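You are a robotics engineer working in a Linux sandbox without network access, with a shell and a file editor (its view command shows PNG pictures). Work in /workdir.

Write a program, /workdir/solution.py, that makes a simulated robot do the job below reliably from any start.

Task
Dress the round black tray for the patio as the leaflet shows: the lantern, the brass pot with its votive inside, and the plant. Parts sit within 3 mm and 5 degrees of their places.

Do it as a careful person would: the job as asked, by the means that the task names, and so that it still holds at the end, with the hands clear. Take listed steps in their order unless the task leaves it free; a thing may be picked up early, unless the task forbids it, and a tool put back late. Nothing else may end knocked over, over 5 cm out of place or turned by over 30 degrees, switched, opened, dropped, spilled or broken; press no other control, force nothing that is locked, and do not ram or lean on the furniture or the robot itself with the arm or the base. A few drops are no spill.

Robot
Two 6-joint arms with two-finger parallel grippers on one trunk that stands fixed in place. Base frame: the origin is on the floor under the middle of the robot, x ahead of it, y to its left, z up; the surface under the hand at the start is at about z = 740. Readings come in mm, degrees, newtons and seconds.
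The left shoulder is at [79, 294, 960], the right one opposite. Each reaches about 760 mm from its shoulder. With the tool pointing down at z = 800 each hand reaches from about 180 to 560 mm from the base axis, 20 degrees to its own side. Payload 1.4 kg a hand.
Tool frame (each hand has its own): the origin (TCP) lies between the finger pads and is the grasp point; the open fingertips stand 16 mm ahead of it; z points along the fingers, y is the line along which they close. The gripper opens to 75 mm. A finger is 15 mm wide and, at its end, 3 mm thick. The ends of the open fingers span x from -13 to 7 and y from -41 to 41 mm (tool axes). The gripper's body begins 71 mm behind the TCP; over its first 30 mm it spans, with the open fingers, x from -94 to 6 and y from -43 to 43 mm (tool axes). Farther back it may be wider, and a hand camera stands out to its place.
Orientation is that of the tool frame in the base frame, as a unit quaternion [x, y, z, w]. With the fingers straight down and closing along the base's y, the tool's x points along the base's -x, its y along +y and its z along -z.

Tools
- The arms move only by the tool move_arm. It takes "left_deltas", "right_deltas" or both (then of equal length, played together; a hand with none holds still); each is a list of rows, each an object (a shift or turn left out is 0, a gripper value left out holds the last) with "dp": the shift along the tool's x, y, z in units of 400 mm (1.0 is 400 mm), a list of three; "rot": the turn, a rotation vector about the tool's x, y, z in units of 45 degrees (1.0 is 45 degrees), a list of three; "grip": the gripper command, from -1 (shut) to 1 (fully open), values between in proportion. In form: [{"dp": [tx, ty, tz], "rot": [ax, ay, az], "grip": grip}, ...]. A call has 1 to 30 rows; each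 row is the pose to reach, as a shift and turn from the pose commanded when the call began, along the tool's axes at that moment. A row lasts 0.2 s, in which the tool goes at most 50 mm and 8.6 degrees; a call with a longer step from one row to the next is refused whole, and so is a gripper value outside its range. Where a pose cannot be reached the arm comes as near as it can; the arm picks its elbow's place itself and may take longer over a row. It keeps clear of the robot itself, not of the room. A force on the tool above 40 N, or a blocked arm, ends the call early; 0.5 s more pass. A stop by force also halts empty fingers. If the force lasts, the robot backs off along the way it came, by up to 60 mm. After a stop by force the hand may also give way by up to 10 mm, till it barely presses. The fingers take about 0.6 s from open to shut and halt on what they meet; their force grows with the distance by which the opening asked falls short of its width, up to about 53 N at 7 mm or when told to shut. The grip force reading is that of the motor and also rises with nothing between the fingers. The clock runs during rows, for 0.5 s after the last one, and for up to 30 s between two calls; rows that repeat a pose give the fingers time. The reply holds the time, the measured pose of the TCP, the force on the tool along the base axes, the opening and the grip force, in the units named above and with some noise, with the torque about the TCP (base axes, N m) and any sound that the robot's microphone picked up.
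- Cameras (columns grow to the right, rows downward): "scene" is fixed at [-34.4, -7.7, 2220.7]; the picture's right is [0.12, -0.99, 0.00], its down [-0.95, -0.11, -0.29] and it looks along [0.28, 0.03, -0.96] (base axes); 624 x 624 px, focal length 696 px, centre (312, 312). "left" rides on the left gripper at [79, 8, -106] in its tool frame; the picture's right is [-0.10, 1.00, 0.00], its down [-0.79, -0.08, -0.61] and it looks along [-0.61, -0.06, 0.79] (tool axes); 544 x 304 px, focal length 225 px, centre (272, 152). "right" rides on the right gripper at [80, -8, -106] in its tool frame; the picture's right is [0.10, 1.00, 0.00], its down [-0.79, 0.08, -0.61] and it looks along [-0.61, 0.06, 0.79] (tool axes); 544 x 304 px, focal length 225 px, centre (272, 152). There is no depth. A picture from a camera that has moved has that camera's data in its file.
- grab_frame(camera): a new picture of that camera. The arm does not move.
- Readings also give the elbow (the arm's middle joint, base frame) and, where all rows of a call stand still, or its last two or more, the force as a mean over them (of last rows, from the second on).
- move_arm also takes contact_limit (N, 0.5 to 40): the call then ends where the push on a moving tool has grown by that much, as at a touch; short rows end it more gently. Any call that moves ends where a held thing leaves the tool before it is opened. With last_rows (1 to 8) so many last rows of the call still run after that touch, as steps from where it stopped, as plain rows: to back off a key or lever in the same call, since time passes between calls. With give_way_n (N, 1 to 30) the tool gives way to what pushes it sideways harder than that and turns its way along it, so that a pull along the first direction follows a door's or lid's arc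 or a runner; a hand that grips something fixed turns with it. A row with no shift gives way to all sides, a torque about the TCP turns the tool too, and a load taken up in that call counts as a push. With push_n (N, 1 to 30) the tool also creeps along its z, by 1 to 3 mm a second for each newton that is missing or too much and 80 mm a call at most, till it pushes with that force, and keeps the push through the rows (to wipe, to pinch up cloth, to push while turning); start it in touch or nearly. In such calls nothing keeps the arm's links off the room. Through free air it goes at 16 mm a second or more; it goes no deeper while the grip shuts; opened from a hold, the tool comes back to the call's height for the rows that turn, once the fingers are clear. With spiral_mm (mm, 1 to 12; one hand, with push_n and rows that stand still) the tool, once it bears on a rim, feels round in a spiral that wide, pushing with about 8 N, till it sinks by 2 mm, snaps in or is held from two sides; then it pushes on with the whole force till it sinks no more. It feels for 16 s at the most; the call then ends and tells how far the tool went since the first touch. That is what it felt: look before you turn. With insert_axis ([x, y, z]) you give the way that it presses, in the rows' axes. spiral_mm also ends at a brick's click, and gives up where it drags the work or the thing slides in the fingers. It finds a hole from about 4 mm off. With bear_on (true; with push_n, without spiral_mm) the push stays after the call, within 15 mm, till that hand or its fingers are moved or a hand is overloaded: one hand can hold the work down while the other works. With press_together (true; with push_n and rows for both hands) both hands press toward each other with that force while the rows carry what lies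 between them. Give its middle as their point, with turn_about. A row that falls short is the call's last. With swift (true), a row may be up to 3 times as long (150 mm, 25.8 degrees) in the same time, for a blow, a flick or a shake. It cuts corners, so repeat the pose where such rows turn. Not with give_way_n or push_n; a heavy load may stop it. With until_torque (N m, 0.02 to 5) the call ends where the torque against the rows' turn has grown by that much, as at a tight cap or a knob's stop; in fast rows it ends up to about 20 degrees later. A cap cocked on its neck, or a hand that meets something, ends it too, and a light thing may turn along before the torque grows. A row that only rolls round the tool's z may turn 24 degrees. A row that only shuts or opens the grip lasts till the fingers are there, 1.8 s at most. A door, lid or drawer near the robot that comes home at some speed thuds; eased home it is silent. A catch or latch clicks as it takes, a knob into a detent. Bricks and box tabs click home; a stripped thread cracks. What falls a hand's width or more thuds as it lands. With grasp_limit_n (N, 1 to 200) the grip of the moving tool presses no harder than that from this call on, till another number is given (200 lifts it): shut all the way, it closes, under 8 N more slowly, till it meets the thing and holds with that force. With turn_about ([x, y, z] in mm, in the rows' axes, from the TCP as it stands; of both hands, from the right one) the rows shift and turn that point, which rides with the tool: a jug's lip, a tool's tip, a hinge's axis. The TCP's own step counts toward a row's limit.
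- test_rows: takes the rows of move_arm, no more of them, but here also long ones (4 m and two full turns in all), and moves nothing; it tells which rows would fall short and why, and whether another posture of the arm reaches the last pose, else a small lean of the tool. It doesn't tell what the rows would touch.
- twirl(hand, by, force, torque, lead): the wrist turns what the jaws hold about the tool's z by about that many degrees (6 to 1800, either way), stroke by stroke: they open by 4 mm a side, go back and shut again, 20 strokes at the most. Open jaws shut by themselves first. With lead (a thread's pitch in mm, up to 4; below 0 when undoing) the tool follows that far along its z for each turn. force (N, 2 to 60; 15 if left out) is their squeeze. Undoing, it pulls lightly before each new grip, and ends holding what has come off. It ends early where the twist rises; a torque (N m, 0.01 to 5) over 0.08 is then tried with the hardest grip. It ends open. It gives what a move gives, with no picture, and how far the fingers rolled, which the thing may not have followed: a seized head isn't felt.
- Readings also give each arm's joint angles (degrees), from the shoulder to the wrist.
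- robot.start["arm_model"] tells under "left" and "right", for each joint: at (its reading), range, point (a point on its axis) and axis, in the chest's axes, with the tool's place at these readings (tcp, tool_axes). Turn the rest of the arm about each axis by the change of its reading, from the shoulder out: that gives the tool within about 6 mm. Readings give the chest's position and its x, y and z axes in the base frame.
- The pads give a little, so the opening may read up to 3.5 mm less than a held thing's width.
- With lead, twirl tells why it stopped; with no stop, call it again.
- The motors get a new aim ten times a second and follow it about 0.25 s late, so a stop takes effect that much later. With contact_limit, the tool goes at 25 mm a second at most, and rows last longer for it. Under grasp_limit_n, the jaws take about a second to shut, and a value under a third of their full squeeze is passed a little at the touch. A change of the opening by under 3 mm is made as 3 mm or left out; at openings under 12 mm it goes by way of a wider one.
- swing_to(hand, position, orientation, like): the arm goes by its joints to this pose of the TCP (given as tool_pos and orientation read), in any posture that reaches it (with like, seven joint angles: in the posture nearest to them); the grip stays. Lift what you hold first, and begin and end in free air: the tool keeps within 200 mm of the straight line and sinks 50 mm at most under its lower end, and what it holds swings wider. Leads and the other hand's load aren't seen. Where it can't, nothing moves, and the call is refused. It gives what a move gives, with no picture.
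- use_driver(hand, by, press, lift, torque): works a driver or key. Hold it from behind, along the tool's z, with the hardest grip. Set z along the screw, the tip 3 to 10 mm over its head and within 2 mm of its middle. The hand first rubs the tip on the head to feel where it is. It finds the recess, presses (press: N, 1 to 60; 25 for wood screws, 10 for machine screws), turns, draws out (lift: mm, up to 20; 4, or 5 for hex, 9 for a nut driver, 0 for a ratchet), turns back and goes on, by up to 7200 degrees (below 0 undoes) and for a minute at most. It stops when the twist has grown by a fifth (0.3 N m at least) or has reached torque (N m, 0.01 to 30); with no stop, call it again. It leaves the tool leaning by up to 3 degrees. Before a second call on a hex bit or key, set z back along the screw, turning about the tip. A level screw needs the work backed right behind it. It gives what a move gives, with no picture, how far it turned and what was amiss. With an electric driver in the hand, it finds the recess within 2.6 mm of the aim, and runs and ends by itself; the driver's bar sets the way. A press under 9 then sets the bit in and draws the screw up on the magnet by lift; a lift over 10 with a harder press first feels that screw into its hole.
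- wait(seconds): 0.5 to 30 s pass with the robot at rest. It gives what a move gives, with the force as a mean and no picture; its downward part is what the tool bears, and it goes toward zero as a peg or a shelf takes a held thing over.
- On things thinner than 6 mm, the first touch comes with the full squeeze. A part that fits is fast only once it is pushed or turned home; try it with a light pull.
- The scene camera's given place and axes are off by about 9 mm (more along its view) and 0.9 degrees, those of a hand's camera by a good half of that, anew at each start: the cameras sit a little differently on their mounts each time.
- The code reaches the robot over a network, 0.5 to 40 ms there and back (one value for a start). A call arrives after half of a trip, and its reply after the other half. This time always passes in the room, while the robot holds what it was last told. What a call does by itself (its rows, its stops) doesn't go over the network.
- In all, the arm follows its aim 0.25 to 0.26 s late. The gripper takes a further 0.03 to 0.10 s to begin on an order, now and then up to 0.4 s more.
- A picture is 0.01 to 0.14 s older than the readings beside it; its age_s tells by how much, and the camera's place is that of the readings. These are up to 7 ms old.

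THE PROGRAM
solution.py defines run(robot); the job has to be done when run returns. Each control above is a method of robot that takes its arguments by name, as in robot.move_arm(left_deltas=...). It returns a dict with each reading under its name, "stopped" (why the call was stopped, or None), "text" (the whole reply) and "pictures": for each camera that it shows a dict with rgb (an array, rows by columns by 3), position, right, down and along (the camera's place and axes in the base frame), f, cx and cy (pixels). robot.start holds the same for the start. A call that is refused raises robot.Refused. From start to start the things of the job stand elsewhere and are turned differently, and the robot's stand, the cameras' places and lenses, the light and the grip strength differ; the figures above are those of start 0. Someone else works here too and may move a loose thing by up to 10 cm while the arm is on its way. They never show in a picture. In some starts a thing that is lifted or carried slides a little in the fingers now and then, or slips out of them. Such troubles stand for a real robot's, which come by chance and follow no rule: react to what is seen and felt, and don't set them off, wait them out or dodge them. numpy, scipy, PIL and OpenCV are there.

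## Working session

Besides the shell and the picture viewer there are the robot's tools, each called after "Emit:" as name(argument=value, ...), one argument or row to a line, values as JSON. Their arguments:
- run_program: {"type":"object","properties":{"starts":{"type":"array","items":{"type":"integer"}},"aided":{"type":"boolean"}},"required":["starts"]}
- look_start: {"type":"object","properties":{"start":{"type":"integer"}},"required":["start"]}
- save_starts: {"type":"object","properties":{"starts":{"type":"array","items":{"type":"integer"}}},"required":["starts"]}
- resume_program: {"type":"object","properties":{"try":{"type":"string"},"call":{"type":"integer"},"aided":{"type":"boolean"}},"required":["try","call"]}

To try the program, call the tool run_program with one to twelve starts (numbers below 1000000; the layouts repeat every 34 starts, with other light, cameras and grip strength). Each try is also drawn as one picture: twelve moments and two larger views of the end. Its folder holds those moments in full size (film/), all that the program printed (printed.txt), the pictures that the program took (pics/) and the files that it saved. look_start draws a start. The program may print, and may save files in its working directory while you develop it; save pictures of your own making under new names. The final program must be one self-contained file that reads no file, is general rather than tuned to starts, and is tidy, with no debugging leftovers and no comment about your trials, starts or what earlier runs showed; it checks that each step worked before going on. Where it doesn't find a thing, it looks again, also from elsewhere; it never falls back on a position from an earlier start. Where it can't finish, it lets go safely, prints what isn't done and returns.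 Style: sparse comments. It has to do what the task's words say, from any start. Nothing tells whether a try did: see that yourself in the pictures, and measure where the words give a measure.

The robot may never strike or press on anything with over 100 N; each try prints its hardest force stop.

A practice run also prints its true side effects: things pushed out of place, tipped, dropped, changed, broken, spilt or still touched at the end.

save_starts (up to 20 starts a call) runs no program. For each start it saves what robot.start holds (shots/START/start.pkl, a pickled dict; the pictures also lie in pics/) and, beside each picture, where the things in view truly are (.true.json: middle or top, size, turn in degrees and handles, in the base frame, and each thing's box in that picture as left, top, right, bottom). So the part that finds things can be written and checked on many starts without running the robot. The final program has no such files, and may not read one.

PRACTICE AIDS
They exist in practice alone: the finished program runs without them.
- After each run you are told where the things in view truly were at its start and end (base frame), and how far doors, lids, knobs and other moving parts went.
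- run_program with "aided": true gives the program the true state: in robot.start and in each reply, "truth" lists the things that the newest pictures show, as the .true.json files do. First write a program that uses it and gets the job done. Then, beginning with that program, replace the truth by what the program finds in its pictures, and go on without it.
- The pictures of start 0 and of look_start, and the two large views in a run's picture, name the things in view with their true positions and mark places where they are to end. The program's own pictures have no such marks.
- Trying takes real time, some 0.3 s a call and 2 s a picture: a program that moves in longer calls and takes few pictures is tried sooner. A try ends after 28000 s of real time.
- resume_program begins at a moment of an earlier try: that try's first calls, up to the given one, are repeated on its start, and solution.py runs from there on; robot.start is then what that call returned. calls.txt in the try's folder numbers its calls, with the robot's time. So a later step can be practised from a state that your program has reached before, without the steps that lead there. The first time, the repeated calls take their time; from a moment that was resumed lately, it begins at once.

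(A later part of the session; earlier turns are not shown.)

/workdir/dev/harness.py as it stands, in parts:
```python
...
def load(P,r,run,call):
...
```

```bash
cd /workdir && cat src/f_plan.py src/g_hands.py src/h_sprigs.py src/i_job.py
```

```text
# ---------------------------------------------------------------- planning

FINGER_CUTS = ((16, -4.5, 6, 2.5), (9, -10, 7.5, 3), (1, -17, 8, 3.8), (-8, -23, 9, 5), (-17, -29, 9.5, 6.3),
               (-28, -36, 10.5, 10), (-40, -48, 11.5, 14), (-52, -68, 12.5, 18), (-62, -94, 14, 18))
FINGER_DOTS = np.array([(x, y, z) for z, back, front, thick in FINGER_CUTS
                        for x in np.linspace(back, front, int((front - back) / 22) + 2) for y in (0, thick)])
BODY_BALLS = np.array([(x, y, -76, 15) for x in (-76, -44, -8) for y in (-30, 0, 30)]
                      + [(-44, 0, z, 33) for z in (-100, -130, -160, -185)] + [(-80, 0, -100, 16)]
                      + [(x, 0, -118, 10) for x in (5, 25, 45, 62)] + [(85, 0, -115, 26)], float)
POST = Shape([(0, 0), (52, 0), (52, 110), (0, 110)])
LOW_ZONE = Shape([(-150, 0), (170, 0), (170, 38), (-150, 38)], depth=500)
TALL_ZONE = Shape([(0, 0), (300, 0), (300, 300), (0, 300)], depth=500)
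PARKED = np.array([72, -5, 95, 80, 0, 0]) * RAD


class Planner(Scene):
    """Collision-free moves and places to look from."""

    def solids(self, ignore=()):
        """The things, the robot's own stand and the neighbours' stretches of the table."""
        zones = [] if self.tray.T is None else [(LOW_ZONE, 0, 800), (TALL_ZONE, 190, 920)]
        return ([(thing.shape, thing.pose()) for thing in self.known() if thing not in ignore] + [SLAB, TRUNK]
                + [(zone, shift(*self.tray.spot() + [x, y * side, 0])) for zone, x, y in zones for side in (1, -1)])

    def balls(self, arm, q, opening):
        """Centres and radii of balls that cover the hand, what it holds and the arm's links."""
        T, points, axes = arm.links(q)
        finger = FINGER_DOTS + [0, opening / 2, 0]
        local = np.vstack([BODY_BALLS[:, :3], finger, finger * [1, -1, 1]])
        links = [points[..., k, :] * (1 - f) + points[..., k + 1, :] * f
                 for k, steps in ((1, (.45, .7)), (2, (0, .2, .4, .6, .8)), (3, (0,))) for f in steps]
        links.append(points[..., 4, :] + 55 * axes[..., 4, :])
        radii = np.r_[np.full(len(links) - 1, 46.), 38, BODY_BALLS[:, 3], np.zeros(2 * len(finger))]
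        return np.concatenate([np.stack(links, -2), carry(T, local)], -2), radii, T

    def clearance(self, arm, q, opening=None, ignore=(), floor=TABLE, alone=False):
        """The least distance to anything, for each row of joint readings. alone: as if it had no load and no partner."""
        centres, radii, T = self.balls(arm, q, arm.width if opening is None else opening)
        big = radii >= 15
        if arm.held and not alone:
            skin = carry(T @ arm.held.T, arm.held.shape.skin)
            centres, radii = np.concatenate([centres, skin], -2), np.r_[radii, np.zeros(skin.shape[-2])]
            big = np.r_[big, np.arange(skin.shape[-2]) % 9 == 0]
        room = (centres[..., Z] - radii).min(-1) - floor
        room = np.where(room > 0, room * (1 + 2 * alone), room)
        for shape, there in self.solids([arm.held, *ignore]):
            room = np.minimum(room, (shape.distance(carry(inverse(there), centres)) - radii).min(-1))
        post = POST.distance(centres[..., 8:, :] - arm.shoulder + [0, 0, 70]) - radii[8:]
        own = norm(centres[..., 8:, :][..., big[8:], None, :] - centres[..., None, :4, :], axis=-1) - radii[8:][big[8:], None] - 38
        room = np.min([room, post.min(-1), own.min((-1, -2))], 0)
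        if alone:
            return room
        theirs, sizes, _ = self.balls(self.other(arm), self.other(arm).q, OPEN)
        keep = (sizes >= 15) | (np.arange(len(sizes)) % 6 == 0)
        few = big | (np.arange(len(radii)) % 6 == 0)
        apart = norm(centres[..., few, None, :] - theirs[keep], axis=-1) - radii[few, None] - sizes[keep] - 20
        return np.minimum(room, apart.min((-1, -2)))

    @staticmethod
    def leg(arm, a, b):
        """Joint readings from a to b: straight and without tipping the hand, if the arm can."""
        ends = arm.links(np.array([a, b]))[0]
        f = np.linspace(0, 1, int(max(norm(ends[1, :3, 3] - ends[0, :3, 3]) / 14, abs(b - a).max() / (4 * RAD))) + 3)[:, None]
        plain = a + f * (b - a)
        R = arm.links(plain)[0][:, :3, :3]
        up = (R @ unit(ends[0, 2, :3] * (1 - f) + ends[1, 2, :3] * f)[..., None])[..., 0]
        level = arm.solve(pose(turn(np.cross(up, [0, 0, 1])) @ R, ends[0, :3, 3] * (1 - f) + ends[1, :3, 3] * f))
        level[[0, -1]] = a, b
        smooth = within(level[1:-1], -RAD).all() and abs(np.diff(level, axis=0)).max() < 12 * RAD
        return level if smooth else plain

    @staticmethod
    def raised(arm, q, height):
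        """Readings that put the tool this much higher, as straight above as the arm can."""
        T = arm.links(q)[0]
        inward = unit((arm.shoulder - T[:3, 3]) * [1, 1, 0])
        for back in (0, 15, 40):
            higher = arm.solve(shift(*inward * back + [0, 0, height]) @ T)
            if within(higher):
                return higher
        return np.clip(q - [0, height / 450, 0, 0, 0, 0], LOW, HIGH)

    def route(self, arm, goal, opening=None, margin=14.):
        """The shortest low way to these readings that keeps clear, as a list of legs."""
        ends = np.array([arm.q, goal])
        spots = arm.links(ends)[0][:, :3, 3]
        floor = TABLE + 14
        at_ends = self.clearance(arm, ends, opening, floor=floor)
        checked = {}

        def free(a, b):
            key = a.tobytes() + b.tobytes()
            if key not in checked:
                leg = self.leg(arm, a, b)
                T = arm.links(leg)[0]
                needed = margin
                for k in (0, 1):
                    away = np.maximum(norm(T[:, :3, 3] - spots[k], axis=1), 100 * abs(leg - ends[k]).max(1))
                    aside = norm(T[:, :2, 3] - spots[k, :2], axis=1) + 60 * abs(leg - ends[k])[:, [0, 4, 5]].max(1)
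                    needed = np.minimum(needed, at_ends[k] - 2 + .08 * away + .3 * aside)
                checked[key] = leg if (self.clearance(arm, leg, opening, floor=floor) >= needed).all() else None
            return checked[key]

        def attempt(stops):
            stops = [q for k, q in enumerate(stops) if k == 0 or abs(q - stops[k - 1]).max() > 1e-4]
            legs = []
            for a, b in zip(stops, stops[1:]):
                legs.append(free(a, b))
                if legs[-1] is None:
                    return None
            return legs

        top = spots[:, Z].max()
        heights = [(0, 0)] + sorted({tuple(np.maximum(z - spots[:, Z], 0)) for z in np.r_[
            spots[:, Z].min() + np.arange(15, top - spots[:, Z].min(), 25), top + np.array([0, 15, 30, 50, 75, 105, 140, 190])]})
        stages = [[self.raised(arm, q, h) if h > 1 else q for q, h in zip(ends, pair)] for pair in heights]
        for a, b in stages:
            legs = attempt([arm.q, a, b, goal])
            if legs is not None:
                return legs
        random = np.random.default_rng(0)
        starts = [a for a, _ in stages if attempt([arm.q, a]) is not None]
        stops = [b for _, b in stages if attempt([b, goal]) is not None]
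        for k in range(260):
            a, b = starts[random.integers(len(starts))], stops[random.integers(len(stops))]
            f = random.uniform()
            via = a + f * (b - a) + random.normal(size=6) * (6 + k / 8) * RAD
            if within(via) and (not arm.held or arm.links(via)[0][2, :3] @ arm.tool()[2, :3] > .9 - k / 600):
                legs = attempt([arm.q, a, via, b, goal])
                if legs is not None:
                    return legs
        raise Trouble(f'no free way for the {arm.name} arm')

    def go(self, arm, goal, opening=None):
        """Moves to these readings, and sets the empty fingers on the way."""
        legs = self.route(arm, goal, None if opening is None else max(opening, arm.width))
        dbg('go', arm.name, len(legs), arm.links(goal)[0][:3, 3], goal / RAD, level=2)
        if legs:
            arm.travel(legs, 26. if arm.held else 42., opening)
        elif opening is not None:
            arm.grip(opening)

    def park(self, arm):
        goal = PARKED * [arm.side, 1, 1, 1, 1, 1]
        if abs(goal - arm.q).max() > 3 * RAD:
            self.go(arm, goal, None if arm.held else OPEN)

    @staticmethod
    def strain(q):
        """A cost for postures near the joints' limits or with the arm stretched out."""
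        spare = np.minimum(q - LOW, HIGH - q)
        spare[..., 2] = np.minimum(spare[..., 2], q[..., 2] - 24 * RAD)
        return (np.maximum(1 - spare / (22 * RAD), 0) ** 2).sum(-1) + .15 * (q[..., 4:] ** 2).sum(-1)

    def view_from(self, arm, spot, distance, slant=15., bearing=None, twist=None, row=62, lowest=0., through=()):
        """Moves the camera to where a spot shows well above the fingers, at about this distance and slant."""
        home = np.arctan2(*(arm.shoulder - spot)[1::-1])
        d, tilt, around, roll = grid(distance * np.array([.85, 1, 1.2, 1.5]), np.arange(0, 80, 9) * RAD,
                                     np.arange(0, 360, 24) * RAD, np.array([0, -30, 30, -60, 60, -90, 90, -125, 125, 180]) * RAD)
        aimed = shift(*spot) @ spin(Z, home + around + np.pi) @ spin(Y, np.pi - tilt) @ shift(z=-d) @ spin(Z, roll + np.pi / 2)
        tools = aimed @ spin(X, np.arctan2(row - CENTRE[1], FOCAL)) @ inverse(arm.lens())
        q = arm.solve(tools)
        cost = abs(tilt / RAD - slant) / 14 + 3.5 * abs(np.log(d / distance)) + self.strain(q) + .4 * norm(q - arm.q, axis=1)
        if bearing is not None:
            cost += 3 * np.sin(tilt) * abs(wrap(home + around - bearing))
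        if twist is not None:
            cost += 3 * abs(q[:, 5] - twist)
        order = [k for k in np.argsort(cost) if within(q[k], 2 * RAD) and tools[k, Z, 3] > lowest]
        for first in range(0, len(order), 60):
            batch = np.array(order[first:first + 60])
            for k in batch[self.clearance(arm, q[batch], OPEN) > 18]:
                eye = aimed[k, :3, 3]
                probes = spot + circle(18, 0, np.arange(4) * np.pi / 2)
                if not any(shape.hides(carry(inverse(T), probes), (inverse(T) @ np.r_[eye, 1])[:3], 12., 1.).any() for shape, T in self.solids(through)):
                    try:
                        return self.go(arm, q[k], None if arm.held else OPEN)
                    except Trouble:
                        continue
        raise Trouble(f'the {arm.name} camera finds no place to look from')


# ---------------------------------------------------------------- handling

AROUND = spin(Z, np.arange(0, 360, 10) * RAD)


class Hold:
    """A way to hold a thing: tool poses in its frame, each with a cost, to be turned about its axis."""

    def __init__(self, grasps, width, depth, newtons, least=None, spare=26):
        self.grasps, self.width, self.depth, self.newtons = grasps, width, depth, newtons
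        self.least, self.opening = least or max(width - 6, 1), min(width + spare, OPEN)


def upright_hold(wall, width, tips, top, newtons):
    """By a wall of this radius, or with 0 across the middle, from the height of the tips up to the top."""
    grasps = []
    for pitch, side in itertools.product(np.array([-15, 0, 8, 16, 24, 32, 40, 48]) * RAD, (1, -1) if wall else (0,)):
        T = spin(Y, np.pi - pitch)
        pad = carry(T, subdivide(FINGER[:7] * [1, 0, 1], 1))
        lift = tips - pad[:, Z].min()
        inside = pad[pad[:, Z] + lift < top, X]
        middle = (inside.min() + inside.max()) / 2 if wall else carry(T, np.array([[-1., 0, 7]]))[0, X]
        across = side * (wall - np.ptp(inside) ** 2 / 16 / wall) if wall else 0
        grasps.append((shift(-middle, across, lift) @ T, ((pitch - 13 * RAD) / (30 * RAD)) ** 2))
    return Hold(grasps, width, top - tips, newtons)


def sprig_grasp(height, slant, deep=6):
    return shift(z=height) @ spin(Y, np.pi - slant * RAD) @ shift(1, 0, -deep)


HOLDS = {'planter': upright_hold(53.7, 5.2, 80.5, 97, 200), 'pot': upright_hold(50.5, 4, 38, 61.5, 200),
         'sleeve': upright_hold(51.1, 5.8, 124, 149.5, 200), 'lantern base': upright_hold(0, 56.4, 10.5, 27.5, 35),
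         'votive': upright_hold(0, 40, 21, 43.5, 20), 'candle': upright_hold(0, 46, 52, 90, 25),
         'pot lid': upright_hold(0, 16, 29, 44.5, 35), 'lantern lid': upright_hold(0, 22, 27.5, 42.5, 35),
         'sprig': Hold([(sprig_grasp(70 + slant / 3, slant), (slant - 48) / 16) for slant in (48, 55, 62, 69, 76)], 42, 34, 8, 27, 22)}
BY_LEAVES = Hold([(sprig_grasp(100, slant), abs(abs(slant) - 90) / 40) for slant in (50, 70, 90, 110, 130)], 42, 34, 8, 27, 22)
BY_STEM = Hold([(sprig_grasp(height, slant, 8), 1 + abs(slant - 90) / 40)
                for height, slant in ((14, 55), (22, 72), (32, 90), (42, 108), (46, 125))], 7, 16, 15, 2, 22)


class Seat:
    """Where a part belongs: on its host, so far down inside a rim, and to be brought in from so high."""

    def __init__(self, host, offset, depth=0., clear=0.):
        self.host, self.offset, self.depth, self.hover = host, np.r_[offset, 1], depth, max(clear + 12, depth + 30)

    def spot(self):
        return (self.host.pose() @ self.offset)[:3]


class Hands(Planner):
    """Picking parts up and setting them down."""

    @staticmethod
    def sighted(view, thing):
        fit = view.fits.get(thing)
        return bool(fit and fit.match > .5)

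    @staticmethod
    def backed(tools, way):
        """Tool poses drawn back this far, as near to straight up as the plane of the fingers allows."""
        across = tools[..., :3, 1]
        return pose(tools[..., :3, :3], tools[..., :3, 3] + way * unit([0, 0, 1] - across * across[..., 2:]))

    def stand_cost(self, arm, tools, rise, opening, thing):
        """How awkward it is to come down to each of these tool poses."""
        q = arm.solve(self.backed(tools, np.array([0, rise / 2, rise])[:, None, None]))
        cost = np.where(within(q, 2 * RAD).all(0) & (tools[:, Z, Z] < .1), self.strain(q[0]) + .3 * self.strain(q[2]), np.inf)
        for k in np.array_split(np.flatnonzero(np.isfinite(cost)), np.isfinite(cost).sum() // 40 + 1):
            if len(k):
                room = self.clearance(arm, q[:, k], opening, [thing], TABLE, True).min(0)
                cost[k] += np.where(room > 1.5, np.maximum(1 - room / 20, 0) ** 2 * 5, np.inf)
        return cost

    def take_cost(self, arm, thing, hold, grasp):
        return self.stand_cost(arm, thing.pose() @ AROUND @ grasp, hold.depth + 25, hold.opening, thing)

    def seat_cost(self, arm, thing, seat, grasp):
        hold = HOLDS[thing.name]
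        tools = shift(*seat.spot() + [0, 0, 10 * (thing.name == 'sprig')]) @ AROUND @ grasp
        return tools, self.stand_cost(arm, tools, max(seat.hover, hold.depth + 12), hold.width + 10, thing)

    def choose(self, thing, seat, arms):
        """The cost, arm and grasp of the best way to take a thing that also suits its seat."""
        hold, options = HOLDS[thing.name], [(np.inf, None, None)]
        for arm, (grasp, dislike) in itertools.product(arms, hold.grasps):
            taking = self.take_cost(arm, thing, hold, grasp)
            if np.isfinite(taking).any():
                leaving = self.seat_cost(arm, thing, seat, grasp)[1]
                cost = taking + dislike + 1.5 * (np.tile(leaving.reshape(4, -1).min(0), 4) if thing is self.planter else leaving.min())
                options.append((cost.min(), arm, AROUND[cost.argmin()] @ grasp))
        cost, arm, grasp = min(options, key=lambda option: option[0])
        dbg('choose', thing.name, arm and arm.name, cost, 'pitch', arm and np.arccos(-grasp[2, 2]) / RAD)
        return cost, arm, grasp

    def take(self, arm, thing, hold, grasp):
        start = thing.pose()
        self.go(arm, arm.solve(self.backed(start @ grasp, hold.depth + 25)), hold.opening)
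        for way in (hold.depth + 4, 0):
            if not self.sighted(self.look(arm, thing), thing) or norm(thing.spot() - start[:3, 3]) > 20:
                raise Trouble(f'the {thing.name} is not where it was')
            arm.glide(self.backed(thing.pose() @ grasp, way), 3.)
        dbg('at grasp', gap(arm.tool(), thing.pose() @ grasp) / sigmas(1, 1))
        arm.grip(0, hold.newtons)
        dbg('gripped', thing.name, arm.width)
        if not hold.least < arm.width < hold.width + 9:
            raise Trouble(f'the {thing.name} is not in the fingers')
        thing.loosen((2, 2, .7), (1.5, 1.5, 3), arm.tool()[:3, 3])
        self.look(arm, thing)
        thing.hand_to(arm)
        arm.glide(shift(z=45 if thing.name == 'sprig' else 20) @ arm.tool(), 3., touching=True)
        thing.loosen(.6, 2, arm.tool()[:3, 3])
        self.look(arm, thing)
        dbg('lifted', thing.name, arm.width, gap(thing.T, inverse(grasp)) / sigmas(1, 1))

    def aim(self, arm, tool, spot):
        """The tool pose near this one in which the held thing stands upright on a spot."""
        now = tool @ arm.held.T
        R = turn(np.cross(now[:3, 2], [0, 0, 1])) @ now[:3, :3]
        if arm.held is self.planter:
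            R = turn([0, 0, -wrap(np.arctan2(R[1, 0], R[0, 0]), np.pi / 2)]) @ R
        return pose(R, spot) @ inverse(arm.held.T)

    def approach(self, arm, thing, seat):
        """The best tool pose for setting the held thing down."""
        tools, cost = self.seat_cost(arm, thing, seat, inverse(thing.T))
        cost += .1 * np.nan_to_num(abs(arm.solve(tools) - arm.q)[:, 5])
        if thing is self.planter:
            cost[np.arange(len(cost)) % 9 > 0] = np.inf
        if not np.isfinite(cost).any():
            raise Trouble(f'the {thing.name} cannot be brought to its place')
        return tools[cost.argmin()]

    def lower(self, arm, thing, seat):
        """Brings the held part down on its seat, looking on the way."""
        tool = self.approach(arm, thing, seat)
        self.go(arm, arm.solve(shift(z=seat.hover) @ tool))
        thing.loosen(.3, .7, arm.tool()[:3, 3])
        for height in (seat.depth + 14, seat.depth + 4, -1):
            self.look(arm, seat.host, thing)
            dbg('over', thing.name, thing.spot() - seat.spot(), thing.tilt() / RAD)
            arm.glide(self.aim(arm, tool, seat.spot() + [0, 0, height]), 1.2, touching=height < 0)
        thing.loosen(.3, .7, arm.tool()[:3, 3])
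        self.look(arm, seat.host, thing)
        dbg('down', thing.name, thing.spot() - seat.spot(), thing.tilt() / RAD)

    def let_go(self, arm, thing, hold):
        thing.hand_to(None)
        arm.grip(min(hold.width + 12, OPEN))
        thing.loosen(1.5, 1.5)
        arm.glide(self.backed(arm.tool(), hold.depth + 12), 4.)
        self.look(arm, thing)


# ---------------------------------------------------------------- sprigs

SPRIG_DEPTH = 34.


class Gardener(Hands):
    """Sprigs are planted with a slanted grip on their leaves, while the other hand watches."""

    def holes(self, arm):
        """The planter's holes as seats, the farthest from an arm first."""
        seats = [Seat(self.planter, hole - [0, 0, SPRIG_DEPTH], SPRIG_DEPTH, SPRIG_DEPTH + 22) for hole in HOLES]
        return sorted(seats, key=lambda seat: -norm(seat.spot() - arm.shoulder))

    def beds(self, arm, sprig):
        """Free places on the table from which a sprig is easily taken for planting, with their costs."""
        x, y, heading = grid(np.arange(-80, 200, 40.), np.arange(-450, -190, 40.), np.arange(0, 360, 30) * RAD)
        beds = shift(*(self.tray.spot() + np.c_[x, y, 22.5 + 0 * x]).T) @ spin(Z, heading) @ spin(Y, np.pi / 2) @ shift(z=-LEAVES)
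        skin = carry(beds, sprig.shape.skin)
        room = np.min([shape.distance(carry(inverse(T), skin)).min(1) for shape, T in self.solids([sprig])], 0)
        beds, room = beds[room > 12], room[room > 12]
        cost = self.stand_cost(arm, beds @ HOLDS['sprig'].grasps[1][0], 60, OPEN, sprig) + 3 * np.maximum(1 - room / 50, 0)
        best = np.argsort(cost)[:min(25, np.isfinite(cost).sum())]
        return beds[best], cost[best]

    def rearrangement(self, arm, sprig):
        """The cost, hold, grasp and final tool pose of the best way to lay a sprig out better."""
        beds, bed_cost = self.beds(arm, sprig)
        options = [(np.inf, None, None, None)]
        for hold in (BY_LEAVES, BY_STEM) if len(beds) else ():
            for grasp, dislike in hold.grasps:
                taking = self.take_cost(arm, sprig, hold, grasp)
                if np.isfinite(taking).any():
                    tools = beds @ grasp
                    leaving = self.stand_cost(arm, tools, hold.depth + 20, hold.width + 14, sprig) + bed_cost
                    options.append((taking.min() + leaving.min() + dislike, hold, AROUND[taking.argmin()] @ grasp, tools[leaving.argmin()]))
        return min(options, key=lambda option: option[0])

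    def lay_down(self, arm, sprig, hold, tool):
        self.go(arm, arm.solve(shift(z=25) @ tool))
        middle = (tool @ sprig.T @ [0, 0, LEAVES, 1])[:3]
        arm.glide(shift(z=TABLE + 22 - middle[Z]) @ tool, 2., touching=True)
        self.let_go(arm, sprig, hold)
        sprig.loosen((8, 8, 1), (1, 1, 3))


# ---------------------------------------------------------------- the job

FLOOR = 5.


class Job(Gardener):

    def __init__(self, robot):
        super().__init__(robot)
        tray, pot, base, sleeve = (self.parts[name] for name in ('tray', 'pot', 'lantern base', 'sleeve'))
        self.seats = {'planter': Seat(tray, (8.2, -84.9, FLOOR)), 'pot': Seat(tray, (-76.5, 35.8, FLOOR)),
                      'lantern base': Seat(tray, (69.9, 48.1, FLOOR)),
                      'votive': Seat(pot, (0, 0, 5), 7.5, 57), 'candle': Seat(base, (0, 0, 7), 20.5),
                      'sleeve': Seat(base, (0, 0, 7), 8.5, 90),
                      'pot lid': Seat(pot, (0, 0, 54.7), 7), 'lantern lid': Seat(sleeve, (0, 0, 142.7), 7)}

    def survey(self, arm, spots, distance=400):
        views = []
        for x, y, slant in spots:
            self.view_from(arm, np.array([x, y, TABLE]), distance, slant, row=75, lowest=990, through=self.known())
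            views.append(self.look(arm))
        return views

    def calibrate(self, arm):
        """Looks at the tray from several sides."""
        views = []
        for slant, twist in ((20, 0), (10, 55), (28, -50)):
            spot = np.array([400, 45 + 40 * arm.side, TABLE]) if self.tray.T is None else self.tray.spot()
            self.view_from(arm, spot, 370, slant, twist=twist * arm.side * RAD, row=95, lowest=975, through=self.known())
            views.append(self.look(arm))
            if self.tray.T is None:
                self.find(self.tray, views[-1:])
        if self.tray.T is None:
            raise Trouble('the tray was not found')
        self.learn_wood(views)
        return views

    def explore(self):
        self.park(self.right)
        views = []
        for arm in self.arms:
            near = self.calibrate(arm)
            s = arm.side
            views += near[:1] + self.survey(arm, ((660, 150 * s, 30), (630, 380 * s + 40, 25), (440, 440 * s + 40, 5), (430, 240 * s + 40, 5), (270, 360 * s + 40, 0)))
            self.park(arm)
        for name in ('leaflet', 'planter', 'sleeve', 'pot', 'lantern base', 'lantern lid', 'pot lid', 'candle', 'votive', 'block'):
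            self.find(self.parts[name], views)
        self.find_sprigs(views[len(views) // 2:], self.sprigs)

    def nearest_arm(self, spot):
        return min(self.arms, key=lambda arm: norm(arm.shoulder - spot) + 2000 * bool(arm.held))

    def search(self, thing, arm):
        """Looks for a lost thing: around where it last was, then over the whole table."""
        last, thing.T = None if thing.T is None else thing.spot(), None
        views = []
        self.park(self.other(arm))
        for dx, dy in ((0, 0), (70, 70), (-70, -70), (70, -70), (-70, 70)) if last is not None else ():
            views += self.survey(arm, [(last[X] + dx, last[Y] + dy, 5)], 330)
            if len(views) > 1 and (self.find(thing, views, near=last) or self.find(thing, views, TABLE + FLOOR, last)):
                return
        raise Trouble(f'the {thing.name} was not found')

    def inspect(self, thing, arm):
        """Looks at a thing from close by, and finds it again if it has gone."""
        for slant in (20, 5, 35):
            if thing.T is None or thing.missed:
                self.search(thing, arm)
            self.park(self.other(arm))
            self.view_from(arm, thing.spot() + [0, 0, thing.shape.height], 210, slant, through=[thing])
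            if self.sighted(self.look(arm, thing), thing):
                return
        raise Trouble(f'the {thing.name} cannot be made out')

    def fit_part(self, name):
        thing, seat = self.parts[name], self.seats[name]
        for attempt in range(4):
            try:
                self.inspect(thing, self.choose(thing, seat, self.arms)[1])
                _, arm, grasp = self.choose(thing, seat, self.arms)
                self.park(self.other(arm))
                self.take(arm, thing, HOLDS[name], grasp)
                break
            except Trouble as trouble:
                dbg('TROUBLE', trouble)
                arm.glide(shift(z=40) @ arm.tool(), 5)
        self.lower(arm, thing, seat)
        self.let_go(arm, thing, HOLDS[name])
        dbg('placed', name, thing.spot() - seat.spot(), thing.tilt() / RAD)
```

```bash
cd /workdir && cat dev/harness.py dev/hooks.py dev/fake.py t14.py t19.py build.py solution.py lg.sh; ls
```

```text
import sys,pickle,traceback,time,os,json
import numpy as np
class Proxy:
    def __init__(s,robot,DBG):
        s.r=robot;s.start=robot.start;s.Refused=robot.Refused;s.log=[('start',{},robot.start)];s.D=DBG;s.seen=[];s.note(robot.start)
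    def note(s,r):
        new=r.get('truth') or []
        s.seen=[t for t in s.seen if not any(t['name']==x['name'] and ('sprig' != t['name'][-5:] or np.linalg.norm(np.subtract(t['centre'],x['centre']))<25) for x in new)]+list(new)
        s.D.truth=s.seen
    def __getattr__(s,n):
        if n.startswith('__'): raise AttributeError(n)
        def f(**k):
            r=getattr(s.r,n)(**k);s.D.call+=1;s.log.append((n,k,r))
            if n=='grab_frame': s.note(r)
            return r
        return f
def snapshot(job,name):
    r=job.robot;job.robot=None;pickle.dump(job,open(name,'wb'));job.robot=r
def harness(robot,P,body):
    P.DBG.out=open('log.txt','w');r=Proxy(robot,P.DBG);t=time.process_time()
    try: body(r)
    except Exception:
        print(traceback.format_exc()[-600:]);P.dbg(traceback.format_exc())
    P.dbg('END cpu',time.process_time()-t,'calls',P.DBG.call)
    pickle.dump(r.log,open('log.pkl','wb'))
def report(P,job,truth=None):
    truth=truth or P.DBG.truth
    for t in job.known():
        c=(t.pose()@[0,0,t.shape.height/2,1])[:3] if t.name!='leaflet' else (t.pose()@[96,0,132,1])[:3]
        m=[x for x in truth if x['name'].endswith(t.name)]
        if m:
            x=min(m,key=lambda x:np.linalg.norm(c-x['centre']));z=t.pose()[:3,2]
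            yaw=np.arctan2(z[1],z[0]) if t.name=='sprig' else np.arctan2(*t.pose()[1::-1,0])
            P.dbg('REP',t.name,c,'err',c-x['centre'],'tilt',t.tilt()/P.RAD,x['tilt'],'yaw',yaw/P.RAD,x['yaw'])
    P.dbg('unknown',[t.name for t in [*job.parts.values(),*job.sprigs] if t.T is None])
class Replay:
    """replays a logged run, as long as the calls are of the same kind"""
    class Refused(Exception): pass
    def __init__(s,d): s.log=pickle.load(open(d+'/log.pkl','rb'));s.start=s.log[0][2];s.k=0
    def __getattr__(s,n):
        if n.startswith('__'): raise AttributeError(n)
        def f(**k):
            s.k+=1;assert s.log[s.k][0]==n,(s.k,n);return s.log[s.k][2]
        return f
def load(P,r,run,call):
    job=pickle.load(open(f'/workdir/runs/{run}/job{call}.pkl','rb'));job.robot=r;P.DBG.call=call
    for t in [*job.parts.values(),*job.sprigs]: t.shape=P.SHAPES[t.name]
    fresh=object.__new__(P.Job);r0=pickle.load(open(f'/workdir/shots/0/start.pkl','rb'))
    class R: start=r0
    fresh.__init__(R)
    for k,v in vars(fresh).items():
        if not hasattr(job,k): setattr(job,k,v)
    for a,b in zip([*job.arms,*job.parts.values(),*job.sprigs],[*fresh.arms,*fresh.parts.values(),*fresh.sprigs]):
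        for k,v in vars(b).items():
            if not hasattr(a,k): setattr(a,k,v)
    for n,s in fresh.seats.items(): s.host=job.parts[s.host.name];job.seats[n]=s
    return job
# dev hooks: logging + overlays
import pickle as _pk, os as _os, sys as _sys, time as _time
np.set_printoptions(precision=2,suppress=True,linewidth=220)
class DBG: out=_sys.stdout; level=1; n=0; draw=True; dir='.'; call=0; keep=[]; truth=[]
def dbg(*a,level=1):
    if level<=DBG.level or DBG.out is not _sys.stdout: print(('' if level==1 else '    ')+f'[{DBG.call}]',*[round(float(x),2) if isinstance(x,(float,np.floating)) else x for x in a],file=DBG.out,flush=True)
def overlay(job,view,z=2):
    im=cv2.resize(view.rgb,None,fx=z,fy=z,interpolation=cv2.INTER_CUBIC);cam=view.camera
    for t in job.known():
        f=view.fits.get(t);T=inverse(cam)@t.pose()
        if f is None: continue
        col=(0,255,0) if f.match>.45 else (255,0,0)
        for p,d in zip(pixels(carry(T,f.edges[:,:3])),f.d): cv2.circle(im,tuple(((p+.5)*z*8-4).astype(int)),5,col if abs(d)<.9 else (255,0,255),-1,cv2.LINE_AA,3)
    return im
def dbg_view(job,view,when,first=()):
    if when=='before': DBG.n+=1;return
    dbg('look',DBG.n,view.arm.name,' '.join(f"{t.name[:3]}{t.name[-1]}:{f.count}/{f.match*100:.0f}" for t,f in view.fits.items() if f))
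    o=''
    for t in first:
        if t.T is None: continue
        c=(t.pose()@[0,0,t.shape.height/2,1])[:3];m=[x for x in DBG.truth if x['name'].endswith(t.name)]
        if m: x=min(m,key=lambda x:norm(c-x['centre']));o+=f" | {t.name} true {np.array(x['centre']).astype(int)} t{x['tilt']} y{x['yaw']:.0f} err {np.round(c-x['centre'],1)} t{t.tilt()/RAD:.1f}"
    if o: dbg('   ',o)
    if DBG.draw: cv2.imwrite(f'{DBG.dir}/v{DBG.n:03d}.jpg',overlay(job,view)[...,::-1],[1,90])
# kinematic stand-in for planning tests
import pickle,json,numpy as np
from prog import *
class Fake:
    class Refused(Exception): pass
    def __init__(s,i):
        s.start=pickle.load(open(f'/workdir/shots/{i}/start.pkl','rb'));s.calls=0;s.rows=0
        s.truth={(t['name'],tuple(t['centre'])):t for c in('scene','left','right') for t in json.load(open(f'/workdir/shots/{i}/pics/000_{c}.true.json'))['things']}.values()
def fake_job(i,cls=None):
    r=Fake(i);j=(cls or Job)(r)
    for a in j.arms:
        def play(path,opening=None,touching=False,hold=1,a=a):
            assert np.isfinite(path).all()
            a.q=path[-1];r.calls+=1+len(path)//29;r.rows+=len(path)
            if opening is not None: a.width=a.opening=opening
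        def grip(o,n=200,a=a):
            near=min(j.known(),key=lambda t:np.linalg.norm((t.pose()@[0,0,t.shape.height,1])[:3]-a.tool()[:3,3])+100*(t.name not in HOLDS))
            a.opening=o;a.width=o or j.cur.width;r.calls+=1
        a.play=play;a.grip=grip
    k=0
    for t in r.truth:
        n=[n for n in j.parts if t['name'].endswith(n)]
        c=np.array(t['centre'])
        if n and n[0]!='leaflet': j.parts[n[0]].put(shift(c[0],c[1],740)@spin(Z,t['yaw']*RAD),sigmas(1,1))
        elif n: j.parts['leaflet'].put(shift(c[0],c[1],740)@spin(Z,(t['yaw']+90)*RAD)@shift(-96.5),sigmas(1,1))
        elif t['name']=='boxwood sprig':
            ax=circle(np.sin(t['tilt']*RAD),np.cos(t["tilt"]*RAD),(t["yaw"]-90)*RAD);j.sprigs[k].put(along(ax,c-69*ax),sigmas(1,1));k+=1
    if j.parts['leaflet'].T is None: j.parts['leaflet'].put(shift(*j.tray.spot()+[225,10,0]),sigmas(1,1))
    if j.parts['block'].T is None: j.parts['block'].put(shift(*j.tray.spot()+[60,-405,0]),sigmas(1,1))
    def look(arm,*a):
        class V: fits={t:Fit(None,None,100,1) for t in j.known()}
        r.calls+=1;return V
    j.look=look
    tk=j.take
    def take(arm,t,hold,g): j.cur=hold;tk(arm,t,hold,g)
    j.take=take
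    for a in j.arms: a.q=PARKED*[a.side,1,1,1,1,1]
    return j
import sys,time;sys.path.insert(0,'/workdir/dev')
import build;build.dev()
from fake import *
import prog
DBG.level=0
for i in eval(sys.argv[1]):
    j=fake_job(i);t=time.time();o=''
    ch=j.choose
    def choose(*a):
        global o
        arm,g=ch(*a);o+=f' {a[0].name[:2]}{a[0].name[-1]}:{arm.name[0]}{np.arcsin(-g[2,0])/RAD:.0f}';return arm,g
    j.choose=choose
    for n in j.seats:
        try: j.fit_part(n)
        except Trouble as e:
            o+=f' [{n}: {e}]'
            if j.parts[n].holder: j.parts[n].hand_to(None)
            j.parts[n].T=shift(*j.seats[n].spot())
            for a in j.arms: a.q=PARKED*[a.side,1,1,1,1,1]
    print(i,j.robot.calls,j.robot.rows,round(time.time()-t),o,flush=True)
import sys,time;sys.path.insert(0,'/workdir/dev')
import build;build.dev()
from fake import *
DBG.level=0
for i in eval(sys.argv[1]):
    j=fake_job(i);t=time.time();o='';arm=j.right
    for n,s in j.seats.items(): j.parts[n].T=shift(*s.spot())
    todo=[s for s in j.sprigs if s.T is not None]
    for seat in j.holes(arm):
        opts=[(j.choose(s,seat,[arm]),s) for s in todo]
        (c,_,g),s=min(opts,key=lambda x:x[0][0])
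        o+=f' | {np.isfinite([x[0][0] for x in opts]).sum()}/{len(todo)} '
        if not c<14:
            (c2,hold,g2,tool),s=min([(j.rearrangement(arm,s),s) for s in todo],key=lambda x:x[0][0])
            o+=f"R{'L' if hold is BY_LEAVES else 'S'}{c2:.0f} "
            if hold is None: o+=str(s.spot())+str(s.pose()[:3,2]);s.T=shift(*seat.spot());todo.remove(s);continue
            try: j.take(arm,s,hold,g2);j.lay_down(arm,s,hold,tool)
            except Trouble as e: o+=str(e);s.hand_to(None)
            c,_,g=j.choose(s,seat,[arm])
        if g is not None:
            o+=f'b{np.arccos(-g[2,2])/RAD:.0f} c{c:.1f}'
            try:
                j.take(arm,s,HOLDS['sprig'],g);j.lower(arm,s,seat);j.let_go(arm,s,HOLDS['sprig'])
            except Trouble as e: o+=str(e);s.hand_to(None)
        else: o+='NOSEAT'
        s.T=shift(*seat.spot());todo.remove(s)
    print(i,round(time.time()-t),o,flush=True)
import glob,re,sys
def source(): return ''.join(open(f).read() for f in sorted(glob.glob('/workdir/src/*.py')))
def dev():
    s=source();open('/workdir/dev/prog.py','w').write(s+'\n\n'+open('/workdir/dev/hooks.py').read())
if __name__=='__main__': dev()
import sys; sys.path.insert(0,'/workdir/dev')
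import prog as P, harness as H
from prog import *
def run(robot):
    def body(r):
        job=H.load(P,r,'012_start0',234);arm=job.right
        job.park(job.left)
        for s,(h,N) in zip(sorted(job.sprigs,key=lambda s:s.spot()[1]),((100,4),(100,12),(40,200),(100,30))):
            mid=(s.pose()@[0,0,70,1])[:3]
            try:
                job.view_from(arm,mid,200,10,through=[s]);job.look(arm,s)
                T=s.pose();T=along(unit(T[:3,2]*[1,1,0]),T[:3,3]);T[2,3]=762
                tools=np.array([T@spin(Z,a*RAD)@shift(z=h)@spin(Y,np.pi-b*RAD) for a in(0,15,-15,30,-30) for b in(90,75,105,-90,-75,-105)])
                tools=np.array([t for t in np.concatenate([tools,[T@spin(Z,np.pi+a*RAD)@shift(z=h)@spin(Y,np.pi-b*RAD) for a in(0,15,-15) for b in(-90,-75,-105)]]) if t[2,2]<-.8])
                c=job.stand_cost(arm,tools,45,70,s)+3*(1+tools[:,2,2]);tool=tools[c.argmin()];dbg('sprig',mid,h,N,c.min())
                job.go(arm,arm.solve(shift(z=45)@tool),OPEN if h>60 else 30);job.look(arm,s)
                arm.glide(tool,3);arm.grip(0,N);dbg('gripped',arm.width,arm.reply['right_grasp_force'])
                arm.grip(0,N);dbg('gripped',arm.width,arm.reply['right_grasp_force'])
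                job.look(arm,s);s.hand_to(arm);arm.glide(shift(z=30)@tool,3,True);job.look(arm,s);dbg('lifted',arm.width)
                arm.glide(tool,3,True);s.hand_to(None);arm.grip(OPEN if h>60 else 30);arm.glide(shift(z=45)@tool,4);job.look(arm,s)
            except Trouble as e: dbg('TROUBLE',e)
    H.harness(robot,P,body)
#!/bin/bash
# lg.sh run [pattern]
grep -v "^    \[" runs/$1*/log.txt | grep -E "${2:-choose|gripped|lifted|over|down|placed|TROUBLE|find|moved|CUT|Error|END}" | cut -c1-${3:-190}
build.py
dev
lg.sh
pics
rp.py
runs
shots
solution.py
src
start0
t1.py
t10.py
t11.py
t12.py
t13.py
t14.py
t15.py
t16.py
t17.py
t18.py
t19.py
t2.py
t3.py
t4.py
t5.py
t6.py
t7.py
t8.py
t9.py
tab.py
tools_m.py
```

View /workdir/start0/pics/000_scene.png

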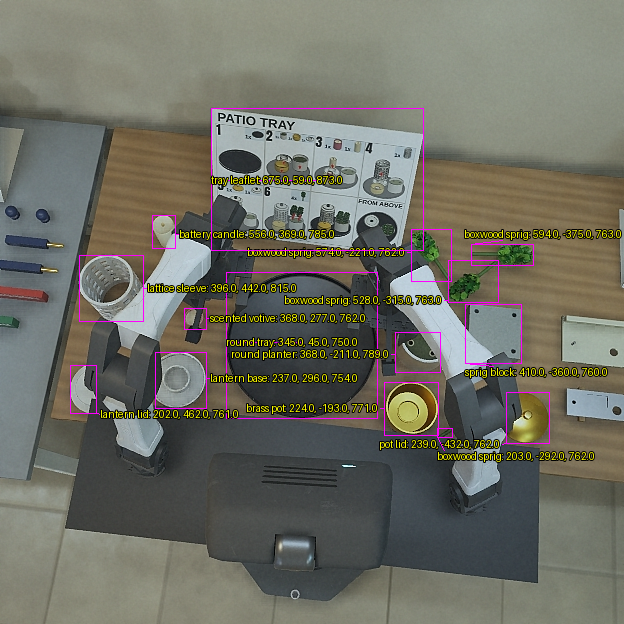

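```bash
cd /workdir && ls runs/012_start0 | head -50; ls runs/012_start0/film; ls pics | head -80; cat tab.py; python -c "
import json
for c in ('scene','right'):
  for t in json.load(open(f'shots/0/pics/000_{c}.true.json'))['things']: print(t)
"
```

```text
calls.txt
film
film.png
job118.pkl
job140.pkl
job162.pkl
job185.pkl
job209.pkl
job234.pkl
log.pkl
log.txt
pics
printed.txt
solution.py
v001.jpg
v002.jpg
v003.jpg
v004.jpg
v005.jpg
v006.jpg
v007.jpg
v008.jpg
v009.jpg
v010.jpg
v011.jpg
v012.jpg
v013.jpg
v014.jpg
v015.jpg
v016.jpg
v017.jpg
v018.jpg
v019.jpg
v020.jpg
v021.jpg
v022.jpg
v023.jpg
v024.jpg
v025.jpg
v026.jpg
v027.jpg
v028.jpg
v029.jpg
v030.jpg
v031.jpg
v032.jpg
v033.jpg
v034.jpg
v035.jpg
v036.jpg
00_0s.png
01_21s.png
02_47s.png
03_76s.png
04_126s.png
05_154s.png
06_186s.png
07_222s.png
08_265s.png
09_336s.png
10_403s.png
11_467s.png
a.png
b.png
m0.png
m1.png
v001.jpg
v002.jpg
v003.jpg
v004.jpg
v005.jpg
v006.jpg
v007.jpg
v008.jpg
v009.jpg
v010.jpg
v011.jpg
v012.jpg
v013.jpg
v014.jpg
v015.jpg
v016.jpg
v017.jpg
v018.jpg
v019.jpg
v020.jpg
v021.jpg
v022.jpg
v023.jpg
v024.jpg
v025.jpg
v026.jpg
v027.jpg
v028.jpg
v029.jpg
v030.jpg
v031.jpg
v032.jpg
v033.jpg
v034.jpg
v035.jpg
v036.jpg
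v037.jpg
v038.jpg
v039.jpg
v040.jpg
v041.jpg
v042.jpg
v043.jpg
v044.jpg
v045.jpg
v046.jpg
v047.jpg
v048.jpg
v049.jpg
v050.jpg
v051.jpg
v052.jpg
import json,pickle,numpy as np
for i in range(40):
    s=pickle.load(open(f'shots/{i}/start.pkl','rb'))
    T={}
    for c in ['scene','left','right']:
        for t in json.load(open(f'shots/{i}/pics/000_{c}.true.json'))['things']:
            T[(t['name'],tuple(t['centre']))]=t
    p=s['pictures']['scene']
    o=f"{i} cam{np.round(p['position']).astype(int).tolist()} f{p['f']:.0f} "
    sh={'round tray':'T','lantern base':'B','battery candle':'C','lattice sleeve':'S','lantern lid':'LL','brass pot':'P','scented votive':'V','pot lid':'PL','round planter':'R','sprig block':'K','tray leaflet':'F','boxwood sprig':'s'}
    for (n,c),t in T.items():
        o+=f"{sh.get(n,n)}({c[0]:.0f},{c[1]:.0f}"+(f",{t['foot_top_z'][0]:.0f}" if n=='round tray' else '')+(f",{c[2]:.0f},t{t['tilt']}" if n=='boxwood sprig' and (t['tilt']!=90) else '')+(f",{t['yaw']:.0f}°" if n in('round tray','tray leaflet','boxwood sprig') else '')+") "
    print(o)
{'name': 'round tray', 'centre': [345.0, 45.0, 750.0], 'size': [322.0, 322.0, 21.0], 'yaw': -90.0, 'tilt': 0, 'foot_top_z': [740.0, 761.0], 'box': [226, 272, 377, 418]}
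{'name': 'lantern base', 'centre': [237.0, 296.0, 754.0], 'size': [119.0, 119.0, 28.0], 'yaw': -89.0, 'tilt': 0, 'foot_top_z': [740.0, 768.0], 'box': [155, 352, 206, 408]}
{'name': 'battery candle', 'centre': [556.0, 369.0, 785.0], 'size': [46.0, 46.0, 90.0], 'yaw': -37.0, 'tilt': 0, 'foot_top_z': [740.0, 830.0], 'box': [152, 215, 175, 248]}
{'name': 'lattice sleeve', 'centre': [396.0, 442.0, 815.0], 'size': [108.0, 108.0, 150.0], 'yaw': -142.0, 'tilt': 0, 'foot_top_z': [740.0, 890.0], 'box': [79, 255, 143, 321]}
{'name': 'lantern lid', 'centre': [202.0, 462.0, 761.0], 'size': [110.0, 110.0, 43.0], 'yaw': -90.0, 'tilt': 0, 'foot_top_z': [740.0, 783.0], 'box': [70, 365, 96, 413]}
{'name': 'brass pot', 'centre': [224.0, -193.0, 771.0], 'size': [106.0, 106.0, 62.0], 'yaw': 2.0, 'tilt': 0, 'foot_top_z': [740.0, 802.0], 'box': [384, 382, 438, 435]}
{'name': 'scented votive', 'centre': [368.0, 277.0, 762.0], 'size': [40.0, 40.0, 44.0], 'yaw': 28.0, 'tilt': 0, 'foot_top_z': [740.0, 784.0], 'box': [184, 308, 206, 329]}
{'name': 'pot lid', 'centre': [239.0, -432.0, 762.0], 'size': [105.0, 105.0, 45.0], 'yaw': -163.0, 'tilt': 0, 'foot_top_z': [740.0, 785.0], 'box': [506, 392, 549, 443]}
{'name': 'round planter', 'centre': [368.0, -211.0, 789.0], 'size': [112.0, 112.0, 98.0], 'yaw': -21.0, 'tilt': 0, 'foot_top_z': [740.0, 838.0], 'box': [395, 332, 440, 372]}
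{'name': 'boxwood sprig', 'centre': [594.0, -375.0, 763.0], 'size': [45.0, 45.0, 138.0], 'yaw': 6.0, 'tilt': 90, 'foot_top_z': [733.0, 792.0], 'box': [471, 244, 533, 265]}
{'name': 'boxwood sprig', 'centre': [574.0, -221.0, 762.0], 'size': [45.0, 45.0, 138.0], 'yaw': 127.0, 'tilt': 90, 'foot_top_z': [740.0, 785.0], 'box': [411, 229, 451, 281]}
{'name': 'boxwood sprig', 'centre': [203.0, -292.0, 762.0], 'size': [45.0, 45.0, 138.0], 'yaw': 39.0, 'tilt': 90, 'foot_top_z': [740.0, 785.0], 'box': [437, 428, 452, 437]}
{'name': 'boxwood sprig', 'centre': [528.0, -315.0, 763.0], 'size': [45.0, 45.0, 138.0], 'yaw': -135.0, 'tilt': 90, 'foot_top_z': [737.0, 788.0], 'box': [448, 260, 498, 302]}
{'name': 'sprig block', 'centre': [410.0, -360.0, 760.0], 'size': [110.0, 110.0, 40.0], 'yaw': -90.0, 'tilt': 0, 'foot_top_z': [740.0, 780.0], 'box': [465, 304, 521, 363]}
{'name': 'tray leaflet', 'centre': [675.0, 59.0, 873.0], 'size': [420.0, 193.0, 265.0], 'yaw': -91.0, 'tilt': 0, 'foot_top_z': [740.0, 1005.0], 'box': [211, 108, 423, 250]}
{'name': 'round tray', 'centre': [345.0, 45.0, 750.0], 'size': [322.0, 322.0, 21.0], 'yaw': -90.0, 'tilt': 0, 'foot_top_z': [740.0, 761.0], 'box': [257, 0, 494, 172]}
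{'name': 'lantern base', 'centre': [237.0, 296.0, 754.0], 'size': [119.0, 119.0, 28.0], 'yaw': -89.0, 'tilt': 0, 'foot_top_z': [740.0, 768.0], 'box': [522, 5, 544, 70]}
{'name': 'battery candle', 'centre': [556.0, 369.0, 785.0], 'size': [46.0, 46.0, 90.0], 'yaw': -37.0, 'tilt': 0, 'foot_top_z': [740.0, 830.0], 'box': [463, 185, 519, 230]}
{'name': 'lattice sleeve', 'centre': [396.0, 442.0, 815.0], 'size': [108.0, 108.0, 150.0], 'yaw': -142.0, 'tilt': 0, 'foot_top_z': [740.0, 890.0], 'box': [532, 127, 544, 158]}
{'name': 'lantern lid', 'centre': [202.0, 462.0, 761.0], 'size': [110.0, 110.0, 43.0], 'yaw': -90.0, 'tilt': 0, 'foot_top_z': [740.0, 783.0]}
{'name': 'brass pot', 'centre': [224.0, -193.0, 771.0], 'size': [106.0, 106.0, 62.0], 'yaw': 2.0, 'tilt': 0, 'foot_top_z': [740.0, 802.0], 'box': [143, 0, 231, 25]}
{'name': 'scented votive', 'centre': [368.0, 277.0, 762.0], 'size': [40.0, 40.0, 44.0], 'yaw': 28.0, 'tilt': 0, 'foot_top_z': [740.0, 784.0], 'box': [481, 100, 533, 135]}
{'name': 'pot lid', 'centre': [239.0, -432.0, 762.0], 'size': [105.0, 105.0, 45.0], 'yaw': -163.0, 'tilt': 0, 'foot_top_z': [740.0, 785.0], 'box': [0, 0, 23, 13]}
{'name': 'round planter', 'centre': [368.0, -211.0, 789.0], 'size': [112.0, 112.0, 98.0], 'yaw': -21.0, 'tilt': 0, 'foot_top_z': [740.0, 838.0], 'box': [118, 48, 230, 156]}
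{'name': 'boxwood sprig', 'centre': [594.0, -375.0, 763.0], 'size': [45.0, 45.0, 138.0], 'yaw': 6.0, 'tilt': 90, 'foot_top_z': [733.0, 792.0], 'box': [79, 185, 129, 210]}
{'name': 'boxwood sprig', 'centre': [574.0, -221.0, 762.0], 'size': [45.0, 45.0, 138.0], 'yaw': 127.0, 'tilt': 90, 'foot_top_z': [740.0, 785.0], 'box': [205, 189, 224, 217]}
{'name': 'boxwood sprig', 'centre': [203.0, -292.0, 762.0], 'size': [45.0, 45.0, 138.0], 'yaw': 39.0, 'tilt': 90, 'foot_top_z': [740.0, 785.0]}
{'name': 'boxwood sprig', 'centre': [528.0, -315.0, 763.0], 'size': [45.0, 45.0, 138.0], 'yaw': -135.0, 'tilt': 90, 'foot_top_z': [737.0, 788.0], 'box': [120, 150, 171, 192]}
{'name': 'sprig block', 'centre': [410.0, -360.0, 760.0], 'size': [110.0, 110.0, 40.0], 'yaw': -90.0, 'tilt': 0, 'foot_top_z': [740.0, 780.0], 'box': [19, 67, 141, 151]}
{'name': 'tray leaflet', 'centre': [675.0, 59.0, 873.0], 'size': [420.0, 193.0, 265.0], 'yaw': -91.0, 'tilt': 0, 'foot_top_z': [740.0, 1005.0], 'box': [231, 188, 452, 304]}
```

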